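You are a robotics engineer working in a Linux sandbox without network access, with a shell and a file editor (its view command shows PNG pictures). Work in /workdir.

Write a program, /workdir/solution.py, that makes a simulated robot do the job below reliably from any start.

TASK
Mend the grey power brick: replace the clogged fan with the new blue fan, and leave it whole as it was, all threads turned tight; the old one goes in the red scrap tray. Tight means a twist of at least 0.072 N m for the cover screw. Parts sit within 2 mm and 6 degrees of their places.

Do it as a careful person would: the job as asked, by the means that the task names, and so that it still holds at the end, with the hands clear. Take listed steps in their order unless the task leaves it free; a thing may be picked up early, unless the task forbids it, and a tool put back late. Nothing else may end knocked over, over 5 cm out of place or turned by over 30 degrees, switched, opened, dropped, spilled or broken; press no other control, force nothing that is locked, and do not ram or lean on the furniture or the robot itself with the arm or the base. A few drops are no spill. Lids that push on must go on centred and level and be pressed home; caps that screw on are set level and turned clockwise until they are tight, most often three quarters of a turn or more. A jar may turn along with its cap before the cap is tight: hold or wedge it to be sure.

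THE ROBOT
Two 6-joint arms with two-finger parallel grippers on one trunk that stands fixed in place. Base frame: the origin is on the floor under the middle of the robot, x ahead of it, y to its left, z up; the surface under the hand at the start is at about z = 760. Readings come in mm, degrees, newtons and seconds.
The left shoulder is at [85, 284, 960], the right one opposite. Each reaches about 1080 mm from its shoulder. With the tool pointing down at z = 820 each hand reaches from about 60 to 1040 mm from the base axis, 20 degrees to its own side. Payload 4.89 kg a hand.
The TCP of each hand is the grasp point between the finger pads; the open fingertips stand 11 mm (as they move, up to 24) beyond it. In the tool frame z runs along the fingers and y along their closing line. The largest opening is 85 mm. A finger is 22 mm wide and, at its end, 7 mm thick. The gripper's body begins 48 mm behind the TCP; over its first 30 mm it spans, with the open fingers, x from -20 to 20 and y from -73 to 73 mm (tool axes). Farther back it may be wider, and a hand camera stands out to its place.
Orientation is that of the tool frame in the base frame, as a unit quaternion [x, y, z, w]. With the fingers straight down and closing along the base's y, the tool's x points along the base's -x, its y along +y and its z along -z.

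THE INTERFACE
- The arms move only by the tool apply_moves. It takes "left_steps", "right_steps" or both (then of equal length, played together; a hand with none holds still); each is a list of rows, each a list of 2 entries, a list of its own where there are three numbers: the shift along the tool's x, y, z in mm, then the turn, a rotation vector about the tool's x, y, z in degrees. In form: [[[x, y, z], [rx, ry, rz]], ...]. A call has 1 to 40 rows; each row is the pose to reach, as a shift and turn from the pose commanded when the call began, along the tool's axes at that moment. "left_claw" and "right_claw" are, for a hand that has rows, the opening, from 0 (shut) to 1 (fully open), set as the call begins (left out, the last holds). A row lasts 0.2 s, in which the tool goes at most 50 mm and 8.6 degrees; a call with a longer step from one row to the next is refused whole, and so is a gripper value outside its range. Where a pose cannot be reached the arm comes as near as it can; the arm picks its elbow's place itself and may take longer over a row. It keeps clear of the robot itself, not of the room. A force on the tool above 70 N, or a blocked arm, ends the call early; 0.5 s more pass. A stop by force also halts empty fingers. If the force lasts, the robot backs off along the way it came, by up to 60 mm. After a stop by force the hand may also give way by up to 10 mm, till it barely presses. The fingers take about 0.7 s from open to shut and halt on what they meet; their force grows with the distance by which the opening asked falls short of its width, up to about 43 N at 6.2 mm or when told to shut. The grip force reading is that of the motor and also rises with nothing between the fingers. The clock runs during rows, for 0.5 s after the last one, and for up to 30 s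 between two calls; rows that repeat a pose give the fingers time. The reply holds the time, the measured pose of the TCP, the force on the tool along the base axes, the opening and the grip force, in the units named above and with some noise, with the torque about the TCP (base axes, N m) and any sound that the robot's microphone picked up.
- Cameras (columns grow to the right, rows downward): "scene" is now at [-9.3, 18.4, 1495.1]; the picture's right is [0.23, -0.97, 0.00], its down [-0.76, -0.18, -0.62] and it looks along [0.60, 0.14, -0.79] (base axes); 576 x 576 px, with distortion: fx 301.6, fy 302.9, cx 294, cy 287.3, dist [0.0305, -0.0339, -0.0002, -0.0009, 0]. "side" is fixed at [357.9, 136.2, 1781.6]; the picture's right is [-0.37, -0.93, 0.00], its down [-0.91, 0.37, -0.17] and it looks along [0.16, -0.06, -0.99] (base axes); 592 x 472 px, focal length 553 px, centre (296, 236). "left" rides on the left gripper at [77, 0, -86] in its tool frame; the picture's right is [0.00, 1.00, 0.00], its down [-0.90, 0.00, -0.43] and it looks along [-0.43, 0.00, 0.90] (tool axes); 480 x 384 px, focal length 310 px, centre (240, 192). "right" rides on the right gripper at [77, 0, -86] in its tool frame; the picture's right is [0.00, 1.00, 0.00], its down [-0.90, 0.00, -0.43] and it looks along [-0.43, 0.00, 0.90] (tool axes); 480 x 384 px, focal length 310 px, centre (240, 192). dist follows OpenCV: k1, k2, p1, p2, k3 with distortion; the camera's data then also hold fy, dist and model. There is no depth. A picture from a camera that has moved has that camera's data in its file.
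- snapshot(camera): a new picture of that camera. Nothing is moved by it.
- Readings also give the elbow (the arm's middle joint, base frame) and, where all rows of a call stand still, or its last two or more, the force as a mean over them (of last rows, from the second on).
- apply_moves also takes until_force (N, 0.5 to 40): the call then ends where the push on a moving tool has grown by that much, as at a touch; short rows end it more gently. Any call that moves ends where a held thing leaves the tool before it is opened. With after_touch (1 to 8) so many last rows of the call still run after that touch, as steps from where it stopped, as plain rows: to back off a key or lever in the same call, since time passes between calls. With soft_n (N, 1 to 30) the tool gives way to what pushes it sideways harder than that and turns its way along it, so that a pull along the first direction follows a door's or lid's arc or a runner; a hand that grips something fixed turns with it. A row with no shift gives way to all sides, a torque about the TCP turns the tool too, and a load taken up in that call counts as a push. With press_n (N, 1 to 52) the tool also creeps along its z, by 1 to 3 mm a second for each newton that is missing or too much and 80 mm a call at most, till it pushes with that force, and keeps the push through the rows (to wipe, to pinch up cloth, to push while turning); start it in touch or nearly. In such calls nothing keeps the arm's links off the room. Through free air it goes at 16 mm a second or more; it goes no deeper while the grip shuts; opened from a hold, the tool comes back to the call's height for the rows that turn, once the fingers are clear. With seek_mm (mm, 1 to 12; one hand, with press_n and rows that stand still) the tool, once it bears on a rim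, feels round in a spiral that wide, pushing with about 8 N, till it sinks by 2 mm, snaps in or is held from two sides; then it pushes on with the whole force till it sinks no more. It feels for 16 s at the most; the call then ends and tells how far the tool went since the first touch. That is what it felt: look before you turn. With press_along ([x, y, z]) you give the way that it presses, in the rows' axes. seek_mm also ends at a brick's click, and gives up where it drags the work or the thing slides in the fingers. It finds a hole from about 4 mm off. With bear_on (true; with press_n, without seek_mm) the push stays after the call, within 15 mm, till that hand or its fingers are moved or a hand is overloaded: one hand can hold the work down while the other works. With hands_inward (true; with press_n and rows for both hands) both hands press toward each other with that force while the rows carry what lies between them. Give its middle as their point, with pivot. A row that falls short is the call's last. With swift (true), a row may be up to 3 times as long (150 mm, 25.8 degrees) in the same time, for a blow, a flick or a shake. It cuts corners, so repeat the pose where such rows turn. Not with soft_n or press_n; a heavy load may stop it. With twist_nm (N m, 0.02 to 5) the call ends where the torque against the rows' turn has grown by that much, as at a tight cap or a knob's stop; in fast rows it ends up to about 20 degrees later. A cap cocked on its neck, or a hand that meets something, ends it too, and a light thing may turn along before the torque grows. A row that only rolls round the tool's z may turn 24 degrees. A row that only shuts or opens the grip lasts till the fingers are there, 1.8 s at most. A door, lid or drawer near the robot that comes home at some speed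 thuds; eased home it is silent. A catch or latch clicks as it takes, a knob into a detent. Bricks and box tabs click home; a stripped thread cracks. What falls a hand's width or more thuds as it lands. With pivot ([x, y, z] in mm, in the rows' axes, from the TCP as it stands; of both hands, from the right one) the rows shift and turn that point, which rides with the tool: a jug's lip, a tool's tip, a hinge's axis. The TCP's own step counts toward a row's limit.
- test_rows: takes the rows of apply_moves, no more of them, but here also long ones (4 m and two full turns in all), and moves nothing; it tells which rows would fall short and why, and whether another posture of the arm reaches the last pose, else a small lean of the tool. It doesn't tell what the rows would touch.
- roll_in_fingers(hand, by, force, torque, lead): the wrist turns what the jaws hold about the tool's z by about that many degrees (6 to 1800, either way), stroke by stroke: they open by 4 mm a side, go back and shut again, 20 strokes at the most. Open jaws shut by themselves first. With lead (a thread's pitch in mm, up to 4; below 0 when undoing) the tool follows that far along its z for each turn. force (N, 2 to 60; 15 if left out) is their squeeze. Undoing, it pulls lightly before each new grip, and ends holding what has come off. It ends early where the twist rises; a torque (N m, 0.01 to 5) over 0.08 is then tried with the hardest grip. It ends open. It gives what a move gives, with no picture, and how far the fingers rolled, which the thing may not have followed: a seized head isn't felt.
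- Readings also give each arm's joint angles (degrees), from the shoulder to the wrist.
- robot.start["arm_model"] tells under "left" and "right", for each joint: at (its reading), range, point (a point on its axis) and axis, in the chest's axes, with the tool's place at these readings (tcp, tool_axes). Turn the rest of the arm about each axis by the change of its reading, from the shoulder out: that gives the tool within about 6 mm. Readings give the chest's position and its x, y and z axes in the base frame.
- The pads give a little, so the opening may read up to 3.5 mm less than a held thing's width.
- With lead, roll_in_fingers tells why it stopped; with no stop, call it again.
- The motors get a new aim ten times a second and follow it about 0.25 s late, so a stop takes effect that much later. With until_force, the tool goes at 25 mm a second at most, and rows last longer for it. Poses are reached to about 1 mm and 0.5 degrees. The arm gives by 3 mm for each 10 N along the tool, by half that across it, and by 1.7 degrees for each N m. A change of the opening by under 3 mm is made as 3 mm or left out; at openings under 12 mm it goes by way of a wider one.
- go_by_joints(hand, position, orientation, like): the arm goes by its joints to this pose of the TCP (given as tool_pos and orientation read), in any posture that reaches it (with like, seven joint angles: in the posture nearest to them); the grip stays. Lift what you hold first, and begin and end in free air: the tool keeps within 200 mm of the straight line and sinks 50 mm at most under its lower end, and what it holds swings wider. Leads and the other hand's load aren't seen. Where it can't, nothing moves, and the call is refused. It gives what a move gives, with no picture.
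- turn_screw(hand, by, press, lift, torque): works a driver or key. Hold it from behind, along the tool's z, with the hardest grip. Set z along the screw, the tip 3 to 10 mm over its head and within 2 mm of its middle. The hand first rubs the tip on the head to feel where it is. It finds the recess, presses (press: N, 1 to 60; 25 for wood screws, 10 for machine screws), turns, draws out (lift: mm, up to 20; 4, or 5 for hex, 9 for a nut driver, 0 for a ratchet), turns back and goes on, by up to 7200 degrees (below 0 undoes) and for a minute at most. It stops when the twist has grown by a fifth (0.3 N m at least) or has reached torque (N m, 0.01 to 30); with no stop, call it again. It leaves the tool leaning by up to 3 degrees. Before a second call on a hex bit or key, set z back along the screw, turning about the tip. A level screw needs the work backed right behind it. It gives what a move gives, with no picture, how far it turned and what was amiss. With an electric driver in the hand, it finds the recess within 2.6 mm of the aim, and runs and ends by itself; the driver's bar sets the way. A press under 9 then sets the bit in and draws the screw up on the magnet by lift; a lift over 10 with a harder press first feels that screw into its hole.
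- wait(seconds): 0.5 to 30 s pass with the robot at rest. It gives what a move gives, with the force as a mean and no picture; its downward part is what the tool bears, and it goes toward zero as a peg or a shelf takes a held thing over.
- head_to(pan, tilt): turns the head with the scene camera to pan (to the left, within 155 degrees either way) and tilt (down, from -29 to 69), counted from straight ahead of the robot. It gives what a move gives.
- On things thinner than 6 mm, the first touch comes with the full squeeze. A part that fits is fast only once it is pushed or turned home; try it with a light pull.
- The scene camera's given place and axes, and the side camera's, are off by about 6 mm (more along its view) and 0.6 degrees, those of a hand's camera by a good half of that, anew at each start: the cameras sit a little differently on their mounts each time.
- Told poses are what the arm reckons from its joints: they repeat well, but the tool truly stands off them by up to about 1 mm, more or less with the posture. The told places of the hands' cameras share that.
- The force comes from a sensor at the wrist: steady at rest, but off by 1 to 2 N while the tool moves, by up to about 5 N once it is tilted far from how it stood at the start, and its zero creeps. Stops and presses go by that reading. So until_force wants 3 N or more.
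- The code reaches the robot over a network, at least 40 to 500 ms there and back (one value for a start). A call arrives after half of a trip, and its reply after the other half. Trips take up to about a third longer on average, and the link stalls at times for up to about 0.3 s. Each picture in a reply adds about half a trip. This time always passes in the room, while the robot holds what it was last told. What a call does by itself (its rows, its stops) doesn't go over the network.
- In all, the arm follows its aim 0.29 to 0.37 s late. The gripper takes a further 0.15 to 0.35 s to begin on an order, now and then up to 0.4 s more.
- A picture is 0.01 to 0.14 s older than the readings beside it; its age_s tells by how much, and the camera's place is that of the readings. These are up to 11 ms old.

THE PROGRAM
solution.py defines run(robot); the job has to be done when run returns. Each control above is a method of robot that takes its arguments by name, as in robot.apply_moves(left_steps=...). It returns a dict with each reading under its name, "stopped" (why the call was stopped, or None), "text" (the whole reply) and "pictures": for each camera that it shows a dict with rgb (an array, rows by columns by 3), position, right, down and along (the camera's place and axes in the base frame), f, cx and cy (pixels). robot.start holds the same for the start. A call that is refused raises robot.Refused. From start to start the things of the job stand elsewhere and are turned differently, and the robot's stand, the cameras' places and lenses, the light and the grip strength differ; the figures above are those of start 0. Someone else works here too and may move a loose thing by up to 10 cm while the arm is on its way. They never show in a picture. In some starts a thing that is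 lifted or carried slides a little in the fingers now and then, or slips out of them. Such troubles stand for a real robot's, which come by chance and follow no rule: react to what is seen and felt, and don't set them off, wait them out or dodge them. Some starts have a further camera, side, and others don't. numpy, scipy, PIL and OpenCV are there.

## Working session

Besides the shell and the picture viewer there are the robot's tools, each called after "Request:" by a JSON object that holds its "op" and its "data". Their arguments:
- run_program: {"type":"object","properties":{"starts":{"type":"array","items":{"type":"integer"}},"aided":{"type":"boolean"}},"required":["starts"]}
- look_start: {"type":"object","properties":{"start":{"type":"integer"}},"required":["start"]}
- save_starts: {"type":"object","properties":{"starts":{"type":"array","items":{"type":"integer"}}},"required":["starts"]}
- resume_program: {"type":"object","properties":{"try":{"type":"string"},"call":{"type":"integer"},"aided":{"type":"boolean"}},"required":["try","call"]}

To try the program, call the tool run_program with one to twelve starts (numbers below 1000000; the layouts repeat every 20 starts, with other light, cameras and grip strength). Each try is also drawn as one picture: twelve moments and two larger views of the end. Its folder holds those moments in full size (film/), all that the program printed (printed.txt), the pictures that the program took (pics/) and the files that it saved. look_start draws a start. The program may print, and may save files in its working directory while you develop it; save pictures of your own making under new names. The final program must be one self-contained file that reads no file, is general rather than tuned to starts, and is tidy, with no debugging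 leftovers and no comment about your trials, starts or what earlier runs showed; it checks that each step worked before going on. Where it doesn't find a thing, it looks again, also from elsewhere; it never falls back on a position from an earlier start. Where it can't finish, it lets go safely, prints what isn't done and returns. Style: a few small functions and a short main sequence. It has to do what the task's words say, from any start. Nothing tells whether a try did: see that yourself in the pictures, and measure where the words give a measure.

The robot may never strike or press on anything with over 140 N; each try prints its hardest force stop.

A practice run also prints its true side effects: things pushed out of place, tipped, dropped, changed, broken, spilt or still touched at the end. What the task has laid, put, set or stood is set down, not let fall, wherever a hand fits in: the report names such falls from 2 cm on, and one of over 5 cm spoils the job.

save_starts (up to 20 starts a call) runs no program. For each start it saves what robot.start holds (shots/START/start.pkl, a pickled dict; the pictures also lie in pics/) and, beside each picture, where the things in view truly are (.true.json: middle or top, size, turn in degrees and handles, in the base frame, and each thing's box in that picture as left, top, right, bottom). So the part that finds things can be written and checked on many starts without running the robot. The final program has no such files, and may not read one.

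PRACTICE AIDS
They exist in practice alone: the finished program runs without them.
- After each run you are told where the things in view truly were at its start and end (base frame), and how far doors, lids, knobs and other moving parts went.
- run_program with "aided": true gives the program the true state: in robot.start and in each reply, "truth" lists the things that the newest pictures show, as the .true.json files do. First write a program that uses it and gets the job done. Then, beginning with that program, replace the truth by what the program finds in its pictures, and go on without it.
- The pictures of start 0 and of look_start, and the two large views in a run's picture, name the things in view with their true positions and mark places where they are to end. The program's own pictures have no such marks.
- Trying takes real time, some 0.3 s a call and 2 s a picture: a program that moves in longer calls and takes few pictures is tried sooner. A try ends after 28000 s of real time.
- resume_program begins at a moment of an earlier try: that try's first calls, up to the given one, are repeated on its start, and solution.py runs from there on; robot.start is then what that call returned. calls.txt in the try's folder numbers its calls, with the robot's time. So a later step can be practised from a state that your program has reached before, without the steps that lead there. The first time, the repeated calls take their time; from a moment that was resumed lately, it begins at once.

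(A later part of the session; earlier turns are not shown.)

Request:
{"op": "run_program", "data": {"starts": [0,1,17,19], "aided": true}}

```text
start 0: the program ran to its end; ended at 343 s after 163 calls; force stops 0; side effects: none; picture: runs/029_start0/film.png
truly, at the start (base frame, mm): grey power brick middle [759.0, 216.0, 777.0], turned -137.0 degrees; new blue fan middle [681.0, 106.0, 765.0], turned 23.0 degrees; brick cover middle [759.0, 216.0, 797.0], turned -137.0 degrees; cover screw middle [801.0, 282.0, 799.0], turned -137.0 degrees; cover screw middle [828.0, 253.0, 799.0], turned -137.0 degrees; cover screw middle [690.0, 178.0, 799.0], turned -137.0 degrees; cover screw middle [718.0, 149.0, 799.0], turned -137.0 degrees; scrap top [387.0, -52.0, 764.0], turned -138.0 degrees; laptop power button middle [726.0, -90.0, 769.0], slid to -0.0 (shut 0.0, open 2.0); red scrap tray middle [387.0, -52.0, 771.0], turned -138.0 degrees; cleaning cloth middle [553.0, -272.0, 761.0], its own corners [[540.0, -159.0, 761.0], [442.0, -281.0, 761.0], [563.0, -382.0, 761.0], [661.0, -259.0, 761.0]], 100% lying open; cross screwdriver middle [563.0, 175.0, 775.0], turned -149.0 degrees; laptop lid middle [878.0, -166.0, 881.0], turned to 108.1 degrees (shut 0.0, open 125.0); pen middle [647.0, -364.0, 765.0], turned -127.0 degrees; stapler arm middle [749.0, -383.0, 801.0], turned to -0.0 degrees (shut 0.0, open 9.0); laptop middle [885.0, -21.0, 768.0], turned 177.0 degrees
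truly, at the end (base frame, mm): grey power brick middle [759.0, 214.0, 777.0], turned -137.0 degrees; new blue fan middle [681.0, 106.0, 765.0], turned 23.0 degrees; brick cover middle [734.0, 275.0, 770.0], turned -138.0 degrees; air hood middle [739.0, 195.0, 799.0], turned -137.0 degrees; cover screw middle [778.0, 341.0, 773.0], turned 42.0 degrees; cover screw middle [804.0, 312.0, 773.0], turned 78.0 degrees; cover screw middle [664.0, 239.0, 773.0], turned 59.0 degrees; cover screw middle [691.0, 209.0, 773.0], turned 41.0 degrees; clogged fan middle [733.0, 190.0, 795.0], turned -137.0 degrees; scrap top [387.0, -52.0, 764.0], turned -138.0 degrees; cross screwdriver middle [563.0, 175.0, 775.0], turned -149.0 degrees; parts dish middle [902.0, 173.0, 770.0], turned -135.0 degrees; kitchen scale tare button middle [438.0, -756.0, 719.0], slid to -0.0 (shut 0.0, open 2.0); laptop middle [885.0, -21.0, 768.0], turned 177.0 degrees
truly, parts that move: laptop power button slides from 0 (shut) to 2 (open) mm: -0 at the start, -0 to -0 on the way, -0 at the end; laptop lid turns from 0 (shut) to 125 (open) degrees: 108.1 at the start, 108.1 to 108.1 on the way, 108.1 at the end; stapler arm turns from 0 (shut) to 9 (open) degrees: -0 at the start, -0 to -0 on the way, -0 at the end; kitchen scale tare button slides from 0 (shut) to 2 (open) mm: -0 at the start, -0 to -0 on the way, -0 at the end; blower rotor turns from 0 (shut) to 360 (open) degrees: -0 at the start, -0 to -0 on the way, -0 at the end
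FAILED in open_up 339.8 Trouble('the cover could not be put in place')

start 1: the program ran to its end; ended at 397 s after 188 calls; force stops 0; side effects: none; picture: runs/029_start1/film.png
truly, at the start (base frame, mm): grey power brick middle [602.0, -94.0, 777.0], turned -134.0 degrees; new blue fan middle [758.0, 174.0, 765.0], turned -151.0 degrees; brick cover middle [602.0, -94.0, 797.0], turned -134.0 degrees; cover screw middle [535.0, -136.0, 799.0], turned -134.0 degrees; cover screw middle [564.0, -163.0, 799.0], turned -134.0 degrees; scrap top [452.0, -90.0, 764.0], turned -112.0 degrees; cross screwdriver middle [574.0, 78.0, 775.0], turned -133.0 degrees; cleaning cloth middle [623.0, -343.0, 761.0], its own corners [[611.0, -229.0, 761.0], [513.0, -352.0, 761.0], [634.0, -452.0, 761.0], [732.0, -330.0, 761.0]], 100% lying open; pen middle [718.0, -435.0, 765.0], turned -127.0 degrees; red scrap tray middle [452.0, -90.0, 771.0], turned -112.0 degrees; stapler arm middle [820.0, -454.0, 801.0], turned to -0.0 degrees (shut 0.0, open 9.0); stapler middle [820.0, -452.0, 776.0], turned -123.0 degrees; parts dish middle [972.0, 103.0, 770.0], turned -135.0 degrees
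truly, at the end (base frame, mm): grey power brick middle [602.0, -98.0, 777.0], turned -133.0 degrees; new blue fan middle [758.0, 174.0, 765.0], turned -151.0 degrees; brick cover middle [717.0, -162.0, 770.0], turned -104.0 degrees; air hood middle [719.0, 28.0, 765.0], turned -133.0 degrees; clogged fan middle [505.0, -214.0, 765.0], turned -134.0 degrees; scrap top [452.0, -90.0, 764.0], turned -112.0 degrees; red scrap tray middle [452.0, -90.0, 771.0], turned -112.0 degrees; cleaning cloth middle [623.0, -343.0, 761.0], its own corners [[611.0, -229.0, 761.0], [513.0, -352.0, 761.0], [634.0, -452.0, 761.0], [732.0, -330.0, 761.0]], 100% lying open; cross screwdriver middle [574.0, 78.0, 775.0], turned -133.0 degrees; pen middle [718.0, -435.0, 765.0], turned -127.0 degrees
truly, parts that move: stapler arm turns from 0 (shut) to 9 (open) degrees: -0 at the start, -0 to -0 on the way, -0 at the end; laptop lid turns from 0 (shut) to 125 (open) degrees: 108.1 at the start, 108.1 to 108.1 on the way, 108.1 at the end; laptop power button slides from 0 (shut) to 2 (open) mm: -0 at the start, -0 to -0 on the way, -0 at the end
FAILED in scrap_old_fan 388.4 KeyError('scrap tray')

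start 17: the program ran to its end; ended at 520 s after 252 calls; force stops 0; side effects: none; picture: runs/029_start17/film.png
truly, at the start (base frame, mm): grey power brick middle [885.0, 120.0, 777.0], turned -90.0 degrees; new blue fan middle [888.0, -78.0, 765.0], turned -66.0 degrees; brick cover middle [885.0, 120.0, 797.0], turned -90.0 degrees; cover screw middle [865.0, 196.0, 799.0], turned -90.0 degrees; scrap top [790.0, -194.0, 764.0], turned 65.0 degrees; red scrap tray middle [790.0, -194.0, 771.0], turned 65.0 degrees; cross screwdriver middle [782.0, 7.0, 775.0], turned -93.0 degrees
truly, at the end (base frame, mm): grey power brick middle [869.0, 151.0, 777.0], turned -89.0 degrees; new blue fan middle [888.0, -78.0, 765.0], turned -66.0 degrees; brick cover middle [770.0, 231.0, 770.0], turned -90.0 degrees; air hood middle [901.0, 320.0, 765.0], turned -89.0 degrees; clogged fan middle [842.0, -13.0, 765.0], turned -89.0 degrees; scrap top [790.0, -194.0, 764.0], turned 65.0 degrees; cross screwdriver middle [782.0, 7.0, 775.0], turned -93.0 degrees; red scrap tray middle [790.0, -194.0, 771.0], turned 65.0 degrees; laptop power button middle [1077.0, -51.0, 769.0], slid to -0.0 (shut 0.0, open 2.0)
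truly, parts that move: laptop lid turns from 0 (shut) to 125 (open) degrees: 108.1 at the start, 108.1 to 108.1 on the way, 108.1 at the end; laptop power button slides from 0 (shut) to 2 (open) mm: -0 at the start, -0 to -0 on the way, -0 at the end; blower rotor turns from 0 (shut) to 360 (open) degrees: -0 at the start, -0 to -0 on the way, -0 at the end
FAILED in scrap_old_fan 511.9 KeyError('scrap tray')

start 19: the program ran to its end; ended at 624 s after 322 calls; force stops 0; side effects: none; picture: runs/029_start19/film.png
truly, at the start (base frame, mm): grey power brick middle [361.0, 653.0, 777.0], turned -81.0 degrees; new blue fan middle [435.0, 496.0, 765.0], turned 174.0 degrees; brick cover middle [361.0, 653.0, 797.0], turned -81.0 degrees; cover screw middle [329.0, 724.0, 799.0], turned -81.0 degrees; scrap top [337.0, 194.0, 764.0], turned -59.0 degrees; yellow cloth middle [397.0, 986.0, 774.0], its own corners [[409.0, 1057.0, 761.0], [358.0, 990.0, 761.0], [393.0, 858.0, 761.0], [481.0, 1055.0, 761.0]], 26% lying open; red scrap tray middle [337.0, 194.0, 771.0], turned -59.0 degrees; cleaning cloth middle [633.0, 98.0, 761.0], its own corners [[544.0, 170.0, 761.0], [561.0, 13.0, 761.0], [718.0, 28.0, 761.0], [701.0, 184.0, 761.0]], 100% lying open; pen middle [765.0, 100.0, 765.0], turned -82.0 degrees; laptop power button middle [627.0, 349.0, 769.0], slid to -0.0 (shut 0.0, open 2.0)
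truly, at the end (base frame, mm): grey power brick middle [328.0, 621.0, 777.0], turned -170.0 degrees; new blue fan middle [294.0, 615.0, 795.0], turned -169.0 degrees; brick cover middle [329.0, 622.0, 797.0], turned -170.0 degrees; cover screw middle [400.0, 655.0, 802.0], turned 49.0 degrees; cover screw middle [407.0, 616.0, 802.0], turned 20.0 degrees; cover screw middle [250.0, 627.0, 802.0], turned 44.0 degrees; cover screw middle [257.0, 588.0, 802.0], turned 11.0 degrees; clogged fan middle [341.0, 195.0, 769.0], turned -149.0 degrees; scrap top [337.0, 194.0, 764.0], turned -59.0 degrees; cross screwdriver middle [277.0, 411.0, 775.0], turned -88.0 degrees; parts dish middle [565.0, 660.0, 770.0], turned -90.0 degrees
truly, parts that move: laptop power button slides from 0 (shut) to 2 (open) mm: -0 at the start, -0 to -0 on the way, -0 at the end; laptop lid turns from 0 (shut) to 125 (open) degrees: 108.1 at the start, 108.1 to 108.1 on the way, 108.1 at the end; stapler arm turns from 0 (shut) to 9 (open) degrees: -0 at the start, -0 to -0 on the way, -0 at the end; blower rotor turns from 0 (shut) to 360 (open) degrees: -0 at the start, -0 to -0 on the way, -0 at the end
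FAILED in close_up 608.8 Trouble('the open case is not to be seen')
```

```bash
cd /workdir; ls runs/029_start0 | tr '\n' ' '; grep -v '    mv' runs/029_start0/log.txt | grep -v 'stroke\|  match\|  refine' | cut -c1-190 | head -60
```

```text
calls.txt film film.png log.txt map_get_bearings.png map_make_room.png map_open_up.png map_undo_screws.png pics printed.txt solution.py state_get_bearings.pkl state_make_room.pkl state_open_up.pkl state_survey.pkl state_undo_screws.pkl    0.0 #0    ===== survey real 0 
  11.0 #7    locate (left power brick [760.69 213.29 808.    45.     0.     0.  ]) {'unsure': True} -> [757.58 214.97 808.    43.68   0.     0.  ]
  11.0 #7    search (power brick)  -> (left [757.58 214.97 808.    43.68   0.     0.  ])
  11.0 #8      read_way_round (power brick [757.58 214.97 808.    43.68   0.     0.  ])  -> [757.58 214.97 808.   223.68   0.     0.  ]
  24.5 #21   ===== make_room real 34 wer brick [759.0, 216.0, 777.0] -137.0 0 |  blue fan [681.0, 106.0, 765.0] 23.0 0 | ick cover [759.0, 216.0, 797.0] -137.0 0 | ver screw [801.0, 282.0, 7
  24.5 #21   ===== get_bearings real 34 wer brick [759.0, 216.0, 777.0] -137.0 0 |  blue fan [681.0, 106.0, 765.0] 23.0 0 | ick cover [759.0, 216.0, 797.0] -137.0 0 | ver screw [801.0, 282.0
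  26.4 #23   locate (left power brick [757.58 214.97 808.   223.68   0.     0.  ])  -> [757.69 215.02 808.   223.64   0.     0.  ]
  32.8 #26   feel_down (left 829.98)  -> 2.12
  47.4 #41     calibrate (() power brick [757.69 215.02 808.12 223.64   0.     0.  ])  -> ([ 0.6   0.14  0.89 -0.11  0.09  0.48] [758.9  215.23 808.12 223.14   0.     0.  ] 0.97)
  47.4 #41   ===== undo_screws real 67 wer brick [759.0, 216.0, 777.0] -137.0 0 |  blue fan [681.0, 106.0, 765.0] 23.0 0 | ick cover [759.0, 216.0, 797.0] -137.0 0 | ver screw [801.0, 282.0,
  49.6 #43   locate (left power brick [757.69 215.02 808.12 223.64   0.     0.  ])  -> [758.85 215.29 808.12 223.2    0.     0.  ]
  98.3 #58   comes_up (left)  -> True
  99.5 #59   undo_screw ((76 20))  -> None
 103.2 #61   locate (left power brick [758.85 215.29 808.12 223.2    0.     0.  ])  -> [758.32 214.98 808.12 222.9    0.     0.  ]
 151.8 #76   comes_up (left)  -> True
 153.0 #77   undo_screw ((-76 -20))  -> None
 156.9 #79   locate (left power brick [758.32 214.98 808.12 222.9    0.     0.  ])  -> [758.17 214.36 808.12 222.85   0.     0.  ]
 205.5 #94   comes_up (left)  -> True
 206.6 #95   undo_screw ((76 -20))  -> None
 210.4 #97   locate (left power brick [758.17 214.36 808.12 222.85   0.     0.  ])  -> [758.3  213.96 808.12 223.57   0.     0.  ]
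 258.3 #112  comes_up (left)  -> True
 259.4 #113  undo_screw ((-76 20))  -> None
 259.4 #113  ===== open_up real 519 wer brick [758.0, 214.0, 777.0] -137.0 0 |  blue fan [681.0, 106.0, 765.0] 23.0 0 | ick cover [758.0, 214.0, 797.0] -137.0 0 | ver screw [800.0, 281.0, 80
 263.2 #115  locate (left power brick [758.3  213.96 808.12 223.57   0.     0.  ])  -> [757.97 213.44 808.12 223.31   0.     0.  ]
 271.0 #118  grip (left cover [757.97 213.44 808.12 223.31   0.     0.  ] 43.31)  -> True
 273.9 #119  take_out (cover)  -> left
 273.9 #119  free_spot (cover (left left))  -> [725.58 322.97 781.12 223.31   0.     0.  ]
 275.5 #120  set_load (left [725.58 322.97 781.12 223.31   0.     0.  ]) RAISED Slipped(array([725.3 , 323.1 , 838.4 , 223.42,   0.  ,   0.  ]))
 275.5 #120  put_aside (left) RAISED Slipped(array([725.3 , 323.1 , 838.4 , 223.42,   0.  ,   0.  ]))
 280.9 #125  locate (left cover [725.3  323.1  781.12 223.42   0.     0.  ])  -> [734.29 274.28 781.12 222.19   0.     0.  ]
 280.9 #125  note_fall (cover [725.3  323.1  838.4  223.42   0.     0.  ])  -> None
 282.3 #127  locate (left cover [734.29 274.28 781.12 222.19   0.     0.  ])  -> [734.01 274.43 781.12 222.2    0.     0.  ]
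 282.3 #128    read_way_round (cover [734.01 274.43 781.12 222.2    0.     0.  ])  -> [734.01 274.43 781.12 222.2    0.     0.  ]
 289.9 #131  grip (left cover [734.01 274.43 781.12 222.2    0.     0.  ] 42.20)  -> False
 289.9 #131  pick_up (cover left [758.3  213.96 808.12 223.57   0.     0.  ])  -> None
 292.2 #133  locate (left cover [734.01 274.43 781.12 222.2    0.     0.  ])  -> [733.94 274.77 781.12 222.22   0.     0.  ]
 292.2 #134    read_way_round (cover [733.94 274.77 781.12 222.22   0.     0.  ])  -> [733.94 274.77 781.12 222.22   0.     0.  ]
 299.9 #137  grip (left cover [733.94 274.77 781.12 222.22   0.     0.  ] 42.22)  -> False
 299.9 #137  pick_up (cover left [758.3  213.96 808.12 223.57   0.     0.  ])  -> None
 302.3 #139  locate (left cover [733.94 274.77 781.12 222.22   0.     0.  ])  -> [734.34 274.17 781.12 222.19   0.     0.  ]
 302.3 #140    read_way_round (cover [734.34 274.17 781.12 222.19   0.     0.  ])  -> [734.34 274.17 781.12 222.19   0.     0.  ]
 309.8 #143  grip (left cover [734.34 274.17 781.12 222.19   0.     0.  ] 42.19)  -> False
 309.8 #143  pick_up (cover left [758.3  213.96 808.12 223.57   0.     0.  ])  -> None
 312.2 #145  locate (left cover [734.34 274.17 781.12 222.19   0.     0.  ])  -> [734.16 274.26 781.12 222.21   0.     0.  ]
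 312.2 #146    read_way_round (cover [734.16 274.26 781.12 222.21   0.     0.  ])  -> [734.16 274.26 781.12 222.21   0.     0.  ]
 319.8 #149  grip (left cover [734.16 274.26 781.12 222.21   0.     0.  ] 42.21)  -> False
 319.8 #149  pick_up (cover left [758.3  213.96 808.12 223.57   0.     0.  ])  -> None
 322.1 #151  locate (left cover [734.16 274.26 781.12 222.21   0.     0.  ])  -> [734.21 274.28 781.12 222.21   0.     0.  ]
 322.1 #152    read_way_round (cover [734.21 274.28 781.12 222.21   0.     0.  ])  -> [734.21 274.28 781.12 222.21   0.     0.  ]
 329.8 #155  grip (left cover [734.21 274.28 781.12 222.21   0.     0.  ] 42.21)  -> False
 329.8 #155  pick_up (cover left [758.3  213.96 808.12 223.57   0.     0.  ])  -> None
 332.1 #157  locate (left cover [734.21 274.28 781.12 222.21   0.     0.  ])  -> [734.02 274.3  781.12 222.2    0.     0.  ]
 332.1 #158    read_way_round (cover [734.02 274.3  781.12 222.2    0.     0.  ])  -> [734.02 274.3  781.12 222.2    0.     0.  ]
 339.8 #161  grip (left cover [734.02 274.3  781.12 222.2    0.     0.  ] 42.20)  -> False
 339.8 #161  pick_up (cover left [758.3  213.96 808.12 223.57   0.     0.  ])  -> None
 339.8 #161  Traceback (most recent call last):
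  File "solution.py", line 1049, in run
    step(job)
    ~~~~^^^^^
  File "solution.py", line 937, in open_up
```

```bash
cd /workdir; grep -v '    mv' runs/029_start19/log.txt | awk '/===== open_up/{f=1} f' | cut -c1-200 | head -90
```

```text
 331.1 #156  ===== open_up real 605 wer brick [348.0, 625.0, 777.0] -80.0 0 |  blue fan [435.0, 496.0, 765.0] 174.0 0 | ick cover [348.0, 625.0, 797.0] -80.0 0 | ver screw [315.0, 696.0, 802.0] 130.0 
 335.4 #158    match (power brick [348.12 625.02 807.92 -79.82   0.     0.  ] 30 180)  -> (0.94 [348.12 625.02 807.92 -79.82   0.     0.  ])
 335.4 #158    refine (power brick [348.12 625.02 807.92 -79.82   0.     0.  ]) {'lift': 3} -> (0.99 [348.09 624.97 808.01 -79.95   0.    -0.  ])
 335.4 #158  locate (left power brick [348.12 625.02 807.92 -79.82   0.     0.  ])  -> [348.09 624.97 807.92 -79.95   0.     0.  ]
 343.6 #161  grip (left cover [348.09 624.97 807.92 -79.95   0.     0.  ] 100.05)  -> True
 346.6 #162  take_out (cover)  -> left
 346.6 #162  free_spot (cover (left left))  -> [310.86 834.93 780.92 -79.95   0.     0.  ]
 354.9 #166  feel_down (left 790.20)  -> -0.10
 354.9 #166  set_load (left [310.86 834.93 780.92 -79.95   0.     0.  ])  -> -0.10
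 356.9 #167  put_aside (left)  -> True
 362.4 #171    match (open case [348.09 624.97 788.42 -79.95   0.     0.  ] 30 180)  -> (0.78 [348.09 624.97 788.42 -79.95   0.     0.  ])
 362.4 #171    refine (open case [348.09 624.97 788.42 -79.95   0.     0.  ]) {'lift': 3} -> (0.90 [348.29 624.87 789.9  -79.72   0.    -0.  ])
 362.4 #171  locate (left open case [348.09 624.97 788.42 -79.95   0.     0.  ])  -> [348.29 624.87 788.42 -79.72   0.     0.  ]
 379.4 #178  grip (right open case [348.29 624.87 788.42 -79.72   0.     0.  ] 100.28 [362.39 547.14 785.92] -30)  -> True
 389.8 #182  grip (left fan hood [354.78 589.05 802.92 -79.72   0.     0.  ] -79.72 [352.93 599.29 819.92] -15)  -> True
 395.1 #184  take_out (fan hood)  -> left
 395.1 #184  free_spot (fan hood (left left))  -> [454.86 742.93 768.42 -79.72   0.     0.  ]
 408.4 #191  feel_down (left 784.80)  -> 0.20
 408.4 #191  set_load (left [454.86 742.93 768.42 -79.72   0.     0.  ])  -> 0.20
 410.7 #192  put_aside (left)  -> True
 410.7 #192  ===== scrap_old_fan real 705 wer brick [348.0, 625.0, 777.0] -80.0 0 |  blue fan [435.0, 496.0, 765.0] 174.0 0 | ick cover [310.0, 835.0, 770.0] -80.0 0 | air hood [453.0, 753.0, 765.0] -
 410.7 #192    match (scrap tray [500.     0.   781.92   0.     0.     0.  ] 750)  -> (0.60 [345.25 191.01 781.92 -54.     0.     0.  ])
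 417.8 #196    match (scrap tray [345.25 191.01 781.92 -54.     0.     0.  ] 135)  -> (0.70 [335.83 193.32 781.92 -58.74   0.     0.  ])
 419.9 #198    match (scrap tray [335.83 193.32 781.92 -58.74   0.     0.  ] 30 180)  -> (0.65 [338.47 194.92 781.92 -58.74   0.     0.  ])
 419.9 #198    refine (scrap tray [338.47 194.92 781.92 -58.74   0.     0.  ]) {'lift': 3} -> (0.26 [341.31 195.49 763.42 -59.02   0.    -0.  ])
 419.9 #198  locate (left scrap tray [345.25 191.01 781.92 -54.     0.     0.  ]) {'unsure': True} -> [341.31 195.49 781.92 -59.02   0.     0.  ]
 419.9 #198  search (scrap tray)  -> (left [341.31 195.49 781.92 -59.02   0.     0.  ])
 425.4 #202    match (open case [348.29 624.87 788.42 -79.72   0.     0.  ] 30 180)  -> (0.76 [348.29 624.87 788.42 -79.72   0.     0.  ])
 425.4 #202    refine (open case [348.29 624.87 788.42 -79.72   0.     0.  ]) {'lift': 3} -> (0.91 [348.21 625.35 789.93 -79.58   0.    -0.  ])
 425.4 #202  locate (left open case [348.29 624.87 788.42 -79.72   0.     0.  ])  -> [348.21 625.35 788.42 -79.58   0.     0.  ]
 433.9 #205  grip (left clogged fan [354.63 590.43 799.92 -79.58   0.     0.  ] 100.42)  -> True
 436.7 #206  take_out (clogged fan)  -> left
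 439.6 #208    match (scrap tray [341.31 195.49 781.92 -59.02   0.     0.  ] 30 20)  -> (0.37 [338.68 193.91 781.92 -59.02   0.     0.  ])
 439.6 #208    refine (scrap tray [338.68 193.91 781.92 -59.02   0.     0.  ]) {'lift': 3} -> (0.39 [339.35 192.99 776.88 -59.12  -0.     0.  ])
 441.9 #210    match (scrap tray [341.31 195.49 781.92 -59.02   0.     0.  ] 135)  -> (0.68 [335.43 191.95 781.92 -59.02   0.     0.  ])
 444.4 #212    match (scrap tray [335.43 191.95 781.92 -59.02   0.     0.  ] 30 20)  -> (0.45 [338.06 193.53 781.92 -59.02   0.     0.  ])
 444.4 #212    refine (scrap tray [338.06 193.53 781.92 -59.02   0.     0.  ]) {'lift': 3} -> (0.21 [338.02 192.42 784.67 -59.14  -0.    -0.  ])
 446.8 #214    match (scrap tray [335.43 191.95 781.92 -59.02   0.     0.  ] 135)  -> (0.68 [335.43 191.95 781.92 -59.02   0.     0.  ])
 449.3 #216    match (scrap tray [335.43 191.95 781.92 -59.02   0.     0.  ] 30 20)  -> (0.45 [338.06 193.53 781.92 -59.02   0.     0.  ])
 449.3 #216    refine (scrap tray [338.06 193.53 781.92 -59.02   0.     0.  ]) {'lift': 3} -> (0.59 [339.99 194.43 775.51 -59.21  -0.    -0.  ])
 449.3 #216  locate (left scrap tray [341.31 195.49 781.92 -59.02   0.     0.  ])  -> [339.99 194.43 781.92 -59.21   0.     0.  ]
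 456.4 #220  feel_down (left 787.80)  -> 0.30
 456.4 #220  set_load (left [ 339.99  194.43  773.92 -149.42    0.      0.  ])  -> 0.30
 458.4 #221  put_in_tray (left)  -> True
 458.4 #221  ===== fit_new_fan real 753 wer brick [348.0, 625.0, 777.0] -80.0 0 |  blue fan [435.0, 496.0, 765.0] 174.0 0 | ick cover [310.0, 835.0, 770.0] -80.0 0 | ogged fan [341.0, 195.0, 769.0] -1
 458.4 #221    match (new fan [500.     0.   769.92   0.     0.     0.  ] 750)  -> (0.77 [443.59 491.94 769.92  -9.     0.     0.  ])
 464.3 #225    match (new fan [443.59 491.94 769.92  -9.     0.     0.  ] 135)  -> (0.89 [436.19 495.09 769.92  -9.     0.     0.  ])
 466.3 #227    match (new fan [436.19 495.09 769.92  -9.     0.     0.  ] 30 180)  -> (0.89 [436.19 495.09 769.92  -4.     0.     0.  ])
 466.3 #227    refine (new fan [436.19 495.09 769.92  -4.     0.     0.  ]) {'lift': 3} -> (0.78 [435.99 495.68 771.12  -6.     0.     0.  ])
 466.3 #227  locate (left new fan [443.59 491.94 769.92  -9.     0.     0.  ]) {'unsure': True} -> [435.99 495.68 769.92  -6.     0.     0.  ]
 466.3 #227  search (new fan)  -> (left [435.99 495.68 769.92  -6.     0.     0.  ])
 466.3 #228    read_way_round (new fan [435.99 495.68 769.92  -6.     0.     0.  ])  -> [435.99 495.68 769.92 174.     0.     0.  ]
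 474.7 #231  grip (left new fan [435.99 495.68 769.92 174.     0.     0.  ] -6.00)  -> True
 476.6 #232  pick_up (new fan left [354.63 590.43 799.92 -79.58   0.     0.  ])  -> left
 478.2 #234    match (open case [348.21 625.35 788.42 -79.58   0.     0.  ] 30 20)  -> (0.68 [348.21 625.35 788.42 -79.58   0.     0.  ])
 478.2 #234    refine (open case [348.21 625.35 788.42 -79.58   0.     0.  ]) {'lift': 3} -> (0.95 [348.49 625.46 789.7  -79.56   0.    -0.  ])
 478.2 #234  locate (left open case [348.21 625.35 788.42 -79.58   0.     0.  ])  -> [348.49 625.46 788.42 -79.56   0.     0.  ]
 478.2 #235    match (new fan [388.88 634.19 818.82 190.4    0.     0.  ] 10 8)  -> (0.49 [387.64 632.4  818.82 190.4    0.     0.  ])
 478.2 #235    refine (new fan [388.88 634.19 818.82 190.4    0.     0.  ]) {'lift': 3, 'tilt': 3} -> (0.79 [389.36 632.93 818.14 190.42   0.59  -0.66])
 478.2 #235    refine (new fan [387.64 632.4  818.82 190.4    0.     0.  ]) {'lift': 3, 'tilt': 3} -> (0.78 [389.37 632.94 818.12 190.4    0.62  -0.61])
 478.2 #235  measure_load (left)  -> True
 485.4 #239  feel_down (left 814.37)  -> 4.33
 485.4 #239  set_load (left [354.92 590.54 799.92 -79.56   0.     0.  ])  -> 4.33
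 489.3 #242    match (open case [348.49 625.46 788.42 -79.56   0.     0.  ] 30 20)  -> (0.67 [348.49 625.46 788.42 -79.56   0.     0.  ])
 489.3 #242    refine (open case [348.49 625.46 788.42 -79.56   0.     0.  ]) {'lift': 3} -> (0.93 [348.31 625.16 789.77 -79.58   0.    -0.  ])
 489.3 #242  locate (left open case [348.49 625.46 788.42 -79.56   0.     0.  ])  -> [348.31 625.16 788.42 -79.58   0.     0.  ]
 489.3 #243    match (new fan [389.76 632.13 817.94 190.76   0.     0.  ] 10 8)  -> (0.48 [388.24 631.95 817.94 186.76   0.     0.  ])
 489.3 #243    refine (new fan [389.76 632.13 817.94 190.76   0.     0.  ]) {'lift': 3, 'tilt': 3} -> (0.76 [389.27 632.42 818.3  190.29   0.39  -0.26])
 489.3 #243    refine (new fan [388.24 631.95 817.94 186.76   0.     0.  ]) {'lift': 3, 'tilt': 3} -> (0.77 [389.33 632.44 818.21 190.3    0.48  -0.27])
 489.3 #243  measure_load (left)  -> True
 497.5 #247  feel_down (left 814.10)  -> -0.30
 497.5 #247  set_load (left [355.43 589.77 799.92 -79.58   0.     0.  ])  -> -0.30
 502.2 #250    refine (new fan [354.73 590.25 799.92 -79.58   0.     0.  ]) {'lift': 3} -> (0.77 [355.13 588.71 801.28 -78.9    0.     0.  ])
 502.2 #250  sits_right (new fan)  -> True
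 502.2 #250  put_on_seat (left)  -> True
 502.2 #250  ===== close_up real 796 wer brick [348.0, 624.0, 777.0] -79.0 0 |  blue fan [355.0, 589.0, 795.0] -79.0 0 | ick cover [310.0, 835.0, 770.0] -80.0 0 | air hood [453.0, 753.0, 765.0] -80.0 
 503.9 #252    match (fan hood [454.88 743.05 768.42 -79.72   0.     0.  ] 30 180)  -> (0.92 [454.57 744.78 768.42 -79.72   0.     0.  ])
 503.9 #252    refine (fan hood [454.57 744.78 768.42 -79.72   0.     0.  ]) {'lift': 3} -> (0.77 [454.75 745.44 768.72 -80.01  -0.     0.  ])
 503.9 #252  locate (left fan hood [454.88 743.05 768.42 -79.72   0.     0.  ])  -> [454.75 745.44 768.42 -80.01   0.     0.  ]
 512.7 #255  grip (left fan hood [454.75 745.44 768.42 -80.01   0.     0.  ] 99.99)  -> True
 514.5 #256  pick_up (fan hood left [354.89 589.36 802.92 -79.58   0.     0.  ])  -> left
 517.2 #258    match (open case [348.31 625.16 788.42 -79.58   0.     0.  ] 30 20)  -> (0.62 [348.7  623.05 788.42 -79.58   0.     0.  ])
 517.2 #258    refine (open case [348.7  623.05 788.42 -79.58   0.     0.  ]) {'lift': 3} -> (0.92 [348.65 623.65 789.7  -79.37   0.    -0.  ])
 517.2 #258  locate (left open case [348.31 625.16 788.42 -79.58   0.     0.  ])  -> [348.65 623.65 788.42 -79.37   0.     0.  ]
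 517.2 #259    match (fan hood [ 390.45  632.96  816.52 -169.04    0.      0.  ] 10 8)  -> (0.22 [ 390.45  632.96  816.52 -169.04    0.      0.  ])
 517.2 #259    refine (fan hood [ 390.45  632.96  816.52 -169.04    0.      0.  ]) {'lift': 3, 'tilt': 3} -> (0.70 [ 390.73  632.68  816.81 -168.93   -0.86   -0.1 ])
 517.2 #259    refine (fan hood [ 390.45  632.96  816.52 -169.04    0.      0.  ]) {'lift': 3, 'tilt': 3} -> (0.70 [ 390.73  632.68  816.81 -168.93   -0.86   -0.1 ])
 517.2 #259  measure_load (left)  -> True
 523.0 #262  feel_down (left 817.61)  -> 5.59
 523.0 #262  set_load (left [355.36 587.87 802.92 -79.37   0.     0.  ])  -> 5.59
```

```bash
cd /workdir; awk '$2=="#117",$2=="#122"' runs/029_start0/log.txt | cut -c1-250; echo; awk '$2=="#235",$2=="#250"' runs/029_start19/log.txt | grep mv | cut -c1-200; grep -v '    mv' runs/029_start19/log.txt | awk '$1>523' | grep -v '  match\|  refine' | cut -c1-200 | head -40
```

```text
 269.1 #117      mv l 12 {'until_force': 8} [757.9, 213.3, 817.4] j7 49.3 F [-0.1, 0.2, 0.4] Tz 0.01 op 72.5 gf 0.0  
 271.0 #118      mv l 1 {'left_claw': 0.0} [757.9, 213.1, 817.5] j7 49.4 F [0.0, 0.2, 0.2] Tz 0.01 op 58.1 gf 42.2  
 271.0 #118  grip (left cover [757.97 213.44 808.12 223.31   0.     0.  ] 43.31)  -> True
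 273.9 #119      mv l 11  [757.6, 213.3, 838.2] j7 49.2 F [-0.2, -0.2, -0.9] Tz -0.01 op 58.1 gf 43.0  
 273.9 #119  take_out (cover)  -> left
 273.9 #119  free_spot (cover (left left))  -> [725.58 322.97 781.12 223.31   0.     0.  ]
 275.5 #120      mv l 3  [725.3, 323.1, 838.4] j7 40.1 F [-0.5, -0.1, 0.3] Tz -0.01 op 40.3 gf 2.1  stopped in row 3 (left hand): the held thing left the tool; the commanded pose is now the measured one
 275.5 #120  set_load (left [725.58 322.97 781.12 223.31   0.     0.  ]) RAISED Slipped(array([725.3 , 323.1 , 838.4 , 223.42,   0.  ,   0.  ]))
 275.5 #120  put_aside (left) RAISED Slipped(array([725.3 , 323.1 , 838.4 , 223.42,   0.  ,   0.  ]))
 277.8 #121      mv l 3 {'left_claw': 1.0} [725.6, 322.7, 878.7] j7 40.1 F [-0.2, -0.2, -0.7] Tz -0.01 op 85.2 gf 0.0  
 279.6 #122      mv l 5 {'swift': 1} [754.7, 292.8, 846.1] j7 -47.1 F [-0.6, 0.4, 0.2] Tz 0.01 op 85.2 gf 0.1  

 481.5 #236      mv l 9 {'swift': 1} [355.0, 590.0, 832.5] j7 47.1 F [0.4, 0.0, 0.3] Tz 0.0 op 40.0 gf 30.0  
 482.6 #237      mv l 1  [355.0, 590.0, 832.5] j7 47.5 F [0.5, -0.1, 0.2] Tz 0.0 op 40.0 gf 30.1  
 484.0 #238      mv l 3 {'until_force': 8} [354.8, 589.7, 818.7] j7 47.2 F [0.3, 0.2, 1.6] Tz 0.0 op 40.0 gf 30.1  
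 485.4 #239      mv l 9 {'until_force': 4} [354.7, 589.6, 818.7] j7 47.2 F [0.0, -0.1, 1.6] Tz 0.0 op 40.0 gf 29.7  stopped in row 4 (left hand): the force on the tool changed by as much as was asked;
 486.7 #240      mv l 2  [354.3, 589.2, 832.2] j7 47.6 F [0.0, -0.8, -0.2] Tz 0.0 op 40.0 gf 29.4  
 489.3 #241      mv l 9 {'swift': 1} [389.3, 633.0, 832.4] j7 -42.0 F [0.1, -0.7, 0.1] Tz 0.01 op 40.0 gf 30.0  
 492.7 #244      mv l 9 {'swift': 1} [354.5, 590.2, 832.2] j7 47.2 F [0.3, 0.1, 0.0] Tz 0.0 op 40.0 gf 29.9  
 493.7 #245      mv l 1  [354.7, 590.5, 832.0] j7 48.1 F [0.3, 0.1, -0.2] Tz 0.01 op 40.0 gf 30.1  
 495.1 #246      mv l 3 {'until_force': 8} [354.8, 589.1, 819.0] j7 48.1 F [0.3, -0.3, 1.7] Tz 0.0 op 40.0 gf 29.4  
 497.5 #247      mv l 9 {'until_force': 4} [354.6, 589.9, 813.8] j7 47.9 F [0.1, -0.2, 1.0] Tz 0.02 op 40.0 gf 29.8  stopped in row 8 (left hand): the force on the tool changed by as much as was asked
 499.5 #248      mv l 4 {'left_claw': 0.635} [354.9, 589.9, 868.9] j7 47.9 F [-0.3, -0.8, -0.2] Tz -0.01 op 54.1 gf 0.0  
 502.2 #249      mv l 6 {'swift': 1, 'left_claw': 1.0} [396.1, 597.8, 864.9] j7 -38.0 F [-0.3, -0.5, 0.6] Tz 0.01 op 84.8 gf 0.0  
 526.7 #265  locate (left open case [348.65 623.65 788.42 -79.37   0.     0.  ])  -> [348.71 623.57 788.42 -79.41   0.     0.  ]
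 526.7 #266  measure_load (left)  -> True
 532.7 #269  feel_down (left 817.37)  -> 6.03
 532.7 #269  set_load (left [356.1  587.31 802.92 -79.41   0.     0.  ])  -> 6.03
 536.4 #272  locate (left open case [348.71 623.57 788.42 -79.41   0.     0.  ])  -> [348.76 623.38 788.42 -79.38   0.     0.  ]
 536.4 #273  measure_load (left)  -> True
 543.5 #277  feel_down (left 817.39)  -> 6.11
 543.5 #277  set_load (left [354.99 586.91 802.92 -79.38   0.     0.  ])  -> 6.11
 547.2 #280  locate (left open case [348.76 623.38 788.42 -79.38   0.     0.  ])  -> [348.66 623.74 788.42 -79.36   0.     0.  ]
 547.2 #281  measure_load (left)  -> True
 553.1 #284  feel_down (left 817.15)  -> 6.15
 553.1 #284  set_load (left [354.68 588.44 802.92 -79.36   0.     0.  ])  -> 6.15
 556.8 #287  locate (left open case [348.66 623.74 788.42 -79.36   0.     0.  ])  -> [348.48 623.73 788.42 -79.38   0.     0.  ]
 556.8 #288  measure_load (left)  -> True
 564.4 #292  feel_down (left 817.13)  -> 1.97
 564.4 #292  set_load (left [355.67 588.66 802.92 -79.38   0.     0.  ])  -> 1.97
 571.2 #296  feel_down (left 826.37)  -> 2.23
 575.9 #298  press_hood ()  -> True
 575.9 #298  put_on_seat (left)  -> True
 582.0 #302  locate (left cover [310.69 834.57 780.92 -80.11   0.     0.  ])  -> [310.9  834.45 780.92 -80.04   0.     0.  ]
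 582.0 #303    read_way_round (cover [310.9  834.45 780.92 -80.04   0.     0.  ])  -> [310.9  834.45 780.92 -80.04   0.     0.  ]
 590.5 #306  grip (left cover [310.9  834.45 780.92 -80.04   0.     0.  ] 99.96)  -> True
 592.4 #307  pick_up (cover left [348.48 623.73 807.92 -79.38   0.     0.  ])  -> left
 595.0 #309  locate (left open case [348.48 623.73 788.42 -79.38   0.     0.  ])  -> [349.29 622.84 788.42 -79.25   0.     0.  ]
 595.0 #310  measure_load (left)  -> True
 602.4 #314  feel_down (left 817.29)  -> 3.01
 602.4 #314  set_load (left [349.29 622.84 807.92 -79.25   0.     0.  ])  -> 3.01
 608.8 #319  locate (left open case [349.29 622.84 788.42 -79.25   0.     0.  ])  -> None
 608.8 #319  put_on_seat (left) RAISED Trouble('the open case is not to be seen')
 608.8 #319  Traceback (most recent call last):
  File "solution.py", line 1049, in run
    step(job)
    ~~~~^^^^^
  File "solution.py", line 952, in close_up
    transfer(job, model, job.worker, job.seat(model), put_on_seat)
    ~~~~~~~~^^^^^^^^^^^^^^^^^^^^^^^^^^^^^^^^^^^^^^^^^^^^^^^^^^^^^^
  File "solution.py", line 760, in transfer
    if taker is hand and put(job, hand):
                         ~~~^^^^^^^^^^^
  File "solution.py", line 1018, in w
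```

```bash
cd /workdir; for s in 1 17; do grep -v '    mv' runs/029_start$s/log.txt | awk '/===== scrap/{f=1} f' | cut -c1-170 | head -24; done; ls runs/029_start19/pics/*.png | tail -32 | xargs -n1 basename | tr '\n' ' '
```

```text
 334.1 #151  ===== scrap_old_fan real 591 wer brick [602.0, -98.0, 777.0] -133.0 0 |  blue fan [758.0, 174.0, 765.0] -151.0 0 | ick cover [717.0, -162.0, 770.0] -104.0 0 
 334.1 #151    match (scrap tray [500.     0.   782.72   0.     0.     0.  ] 750)  -> (0.59 [448.51 -94.54 782.72  66.     0.     0.  ])
 340.5 #155    match (scrap tray [448.51 -94.54 782.72  66.     0.     0.  ] 135)  -> (0.70 [449.64 -91.31 782.72  70.74   0.     0.  ])
 342.3 #157    match (scrap tray [449.64 -91.31 782.72  70.74   0.     0.  ] 30 180)  -> (0.66 [452.55 -92.33 782.72  70.74   0.     0.  ])
 342.3 #157    refine (scrap tray [452.55 -92.33 782.72  70.74   0.     0.  ]) {'lift': 3} -> (0.55 [453.53 -92.64 771.39  68.46   0.    -0.  ])
 342.3 #157  locate (left scrap tray [448.51 -94.54 782.72  66.     0.     0.  ]) {'unsure': True} -> [453.53 -92.64 782.72  68.46   0.     0.  ]
 342.3 #157  search (scrap tray)  -> (left [453.53 -92.64 782.72  68.46   0.     0.  ])
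 344.0 #159    match (open case [601.01 -97.58 789.22 226.67   0.     0.  ] 30 180)  -> (0.72 [601.01 -97.58 789.22 226.67   0.     0.  ])
 344.0 #159    refine (open case [601.01 -97.58 789.22 226.67   0.     0.  ]) {'lift': 3} -> (0.92 [601.82 -98.48 790.7  226.74  -0.    -0.  ])
 344.0 #159  locate (left open case [601.01 -97.58 789.22 226.67   0.     0.  ])  -> [601.82 -98.48 789.22 226.74   0.     0.  ]
 352.4 #162  grip (left clogged fan [ 577.49 -124.34  800.72  226.74    0.      0.  ] 46.74)  -> True
 355.1 #163  take_out (clogged fan)  -> left
 357.3 #165    match (scrap tray [453.53 -92.64 782.72  68.46   0.     0.  ] 30 20)  -> (0.36 [453.53 -92.64 782.72  68.46   0.     0.  ])
 357.3 #165    refine (scrap tray [453.53 -92.64 782.72  68.46   0.     0.  ]) {'lift': 3} -> (0.28 [455.05 -92.48 762.96  68.46  -0.    -0.  ])
 359.4 #167    match (scrap tray [453.53 -92.64 782.72  68.46   0.     0.  ] 135)  -> (0.71 [450.34 -91.39 782.72  68.46   0.     0.  ])
 361.6 #169    match (scrap tray [450.34 -91.39 782.72  68.46   0.     0.  ] 30 20)  -> (0.39 [453.19 -92.51 782.72  68.46   0.     0.  ])
 361.6 #169    refine (scrap tray [453.19 -92.51 782.72  68.46   0.     0.  ]) {'lift': 3} -> (0.42 [453.88 -92.05 774.98  68.31  -0.     0.  ])
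 363.7 #171    match (scrap tray [450.34 -91.39 782.72  68.46   0.     0.  ] 135)  -> (0.70 [450.34 -91.39 782.72  68.46   0.     0.  ])
 365.9 #173    match (scrap tray [450.34 -91.39 782.72  68.46   0.     0.  ] 30 20)  -> (0.40 [453.19 -92.51 782.72  68.46   0.     0.  ])
 365.9 #173    refine (scrap tray [453.19 -92.51 782.72  68.46   0.     0.  ]) {'lift': 3} -> (0.26 [452.6  -91.61 780.61  68.44   0.    -0.  ])
 365.9 #173  locate (left scrap tray [453.53 -92.64 782.72  68.46   0.     0.  ])  -> None
 365.9 #173  put_in_tray (left)  -> False
 365.9 #173  free_spot (clogged fan (left left))  -> [ 504.29 -213.5   770.72  226.74    0.      0.  ]
 374.1 #177  feel_down (left 784.80)  -> 0.10
 403.8 #186  ===== scrap_old_fan real 759 wer brick [869.0, 151.0, 777.0] -89.0 0 |  blue fan [888.0, -78.0, 765.0] -66.0 0 | ick cover [770.0, 231.0, 770.0] -90.0 0 | ai
 403.8 #186    match (scrap tray [500.     0.   781.62   0.     0.     0.  ] 750)  -> (0.56 [ 759.28 -190.82  781.62   67.5     0.      0.  ])
 414.2 #192    match (scrap tray [ 759.28 -190.82  781.62   67.5     0.      0.  ] 135)  -> (0.73 [ 785.33 -192.66  781.62   62.76    0.      0.  ])
 416.2 #194    match (scrap tray [ 785.33 -192.66  781.62   62.76    0.      0.  ] 30 180)  -> (0.71 [ 788.07 -194.07  781.62   62.76    0.      0.  ])
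 416.2 #194    refine (scrap tray [ 788.07 -194.07  781.62   62.76    0.      0.  ]) {'lift': 3} -> (0.09 [ 786.58 -195.98  786.61   63.55    0.     -0.  ])
 418.3 #196    match (scrap tray [ 785.33 -192.66  781.62   62.76    0.      0.  ] 135)  -> (0.71 [ 785.33 -192.66  781.62   67.5     0.      0.  ])
 420.3 #198    match (scrap tray [ 785.33 -192.66  781.62   67.5     0.      0.  ] 30 180)  -> (0.70 [ 788.18 -193.84  781.62   67.5     0.      0.  ])
 420.3 #198    refine (scrap tray [ 788.18 -193.84  781.62   67.5     0.      0.  ]) {'lift': 3} -> (0.11 [ 788.19 -194.49  786.14   66.36    0.     -0.  ])
 422.4 #200    match (scrap tray [ 785.33 -192.66  781.62   67.5     0.      0.  ] 135)  -> (0.71 [ 785.33 -192.66  781.62   67.5     0.      0.  ])
 424.6 #202    match (scrap tray [ 785.33 -192.66  781.62   67.5     0.      0.  ] 30 180)  -> (0.70 [ 788.18 -193.84  781.62   67.5     0.      0.  ])
 424.6 #202    refine (scrap tray [ 788.18 -193.84  781.62   67.5     0.      0.  ]) {'lift': 3} -> (0.45 [ 788.2  -194.2   771.31   65.07   -0.      0.  ])
 424.6 #202  locate (right scrap tray [ 759.28 -190.82  781.62   67.5     0.      0.  ]) {'unsure': True} -> [ 788.2  -194.2   781.62   65.07    0.      0.  ]
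 424.6 #202  search (scrap tray)  -> (right [ 788.2  -194.2   781.62   65.07    0.      0.  ])
 435.3 #208    match (open case [868.79 151.05 788.12 -89.38   0.     0.  ] 30 180)  -> (0.69 [868.79 151.05 788.12 -89.38   0.     0.  ])
 435.3 #208    refine (open case [868.79 151.05 788.12 -89.38   0.     0.  ]) {'lift': 3} -> (0.96 [868.49 151.03 789.15 -89.14   0.    -0.  ])
 435.3 #208  locate (left open case [868.79 151.05 788.12 -89.38   0.     0.  ])  -> [868.49 151.03 788.12 -89.14   0.     0.  ]
 443.5 #211  grip (left clogged fan [869.02 115.54 799.62 -89.14   0.     0.  ] -89.14)  -> True
 446.3 #212  take_out (clogged fan)  -> left
 446.3 #212  free_spot (clogged fan (left right))  -> [716.39 102.7  769.62 -89.14   0.     0.  ]
 453.9 #216  feel_down (left 783.50)  -> 0.00
 453.9 #216  set_load (left [716.39 102.7  769.62 -89.14   0.     0.  ])  -> 0.00
 456.2 #217  put_aside (left right)  -> True
 466.4 #223    match (clogged fan [716.72 101.84 769.62 -88.98   0.     0.  ] 30 180)  -> (0.87 [716.72 101.84 769.62 -88.98   0.     0.  ])
 466.4 #223    refine (clogged fan [716.72 101.84 769.62 -88.98   0.     0.  ]) {'lift': 3} -> (0.80 [717.04 101.78 767.31 -89.01  -0.    -0.  ])
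239_left.png 244_left.png 250_left.png 252_left.png 255_left.png 257_left.png 259_left.png 268_left.png 270_left.png 271_left.png 278_left.png 279_left.png 286_left.png 287_left.png 295_left.png 297_left.png 303_left.png 304_left.png 311_left.png 312_left.png 318_left.png 319_left.png 326_left.png 327_left.png 334_left.png 335_left.png 350_left.png 351_left.png 357_left.png 358_left.png 365_left.png 367_left.png 
```

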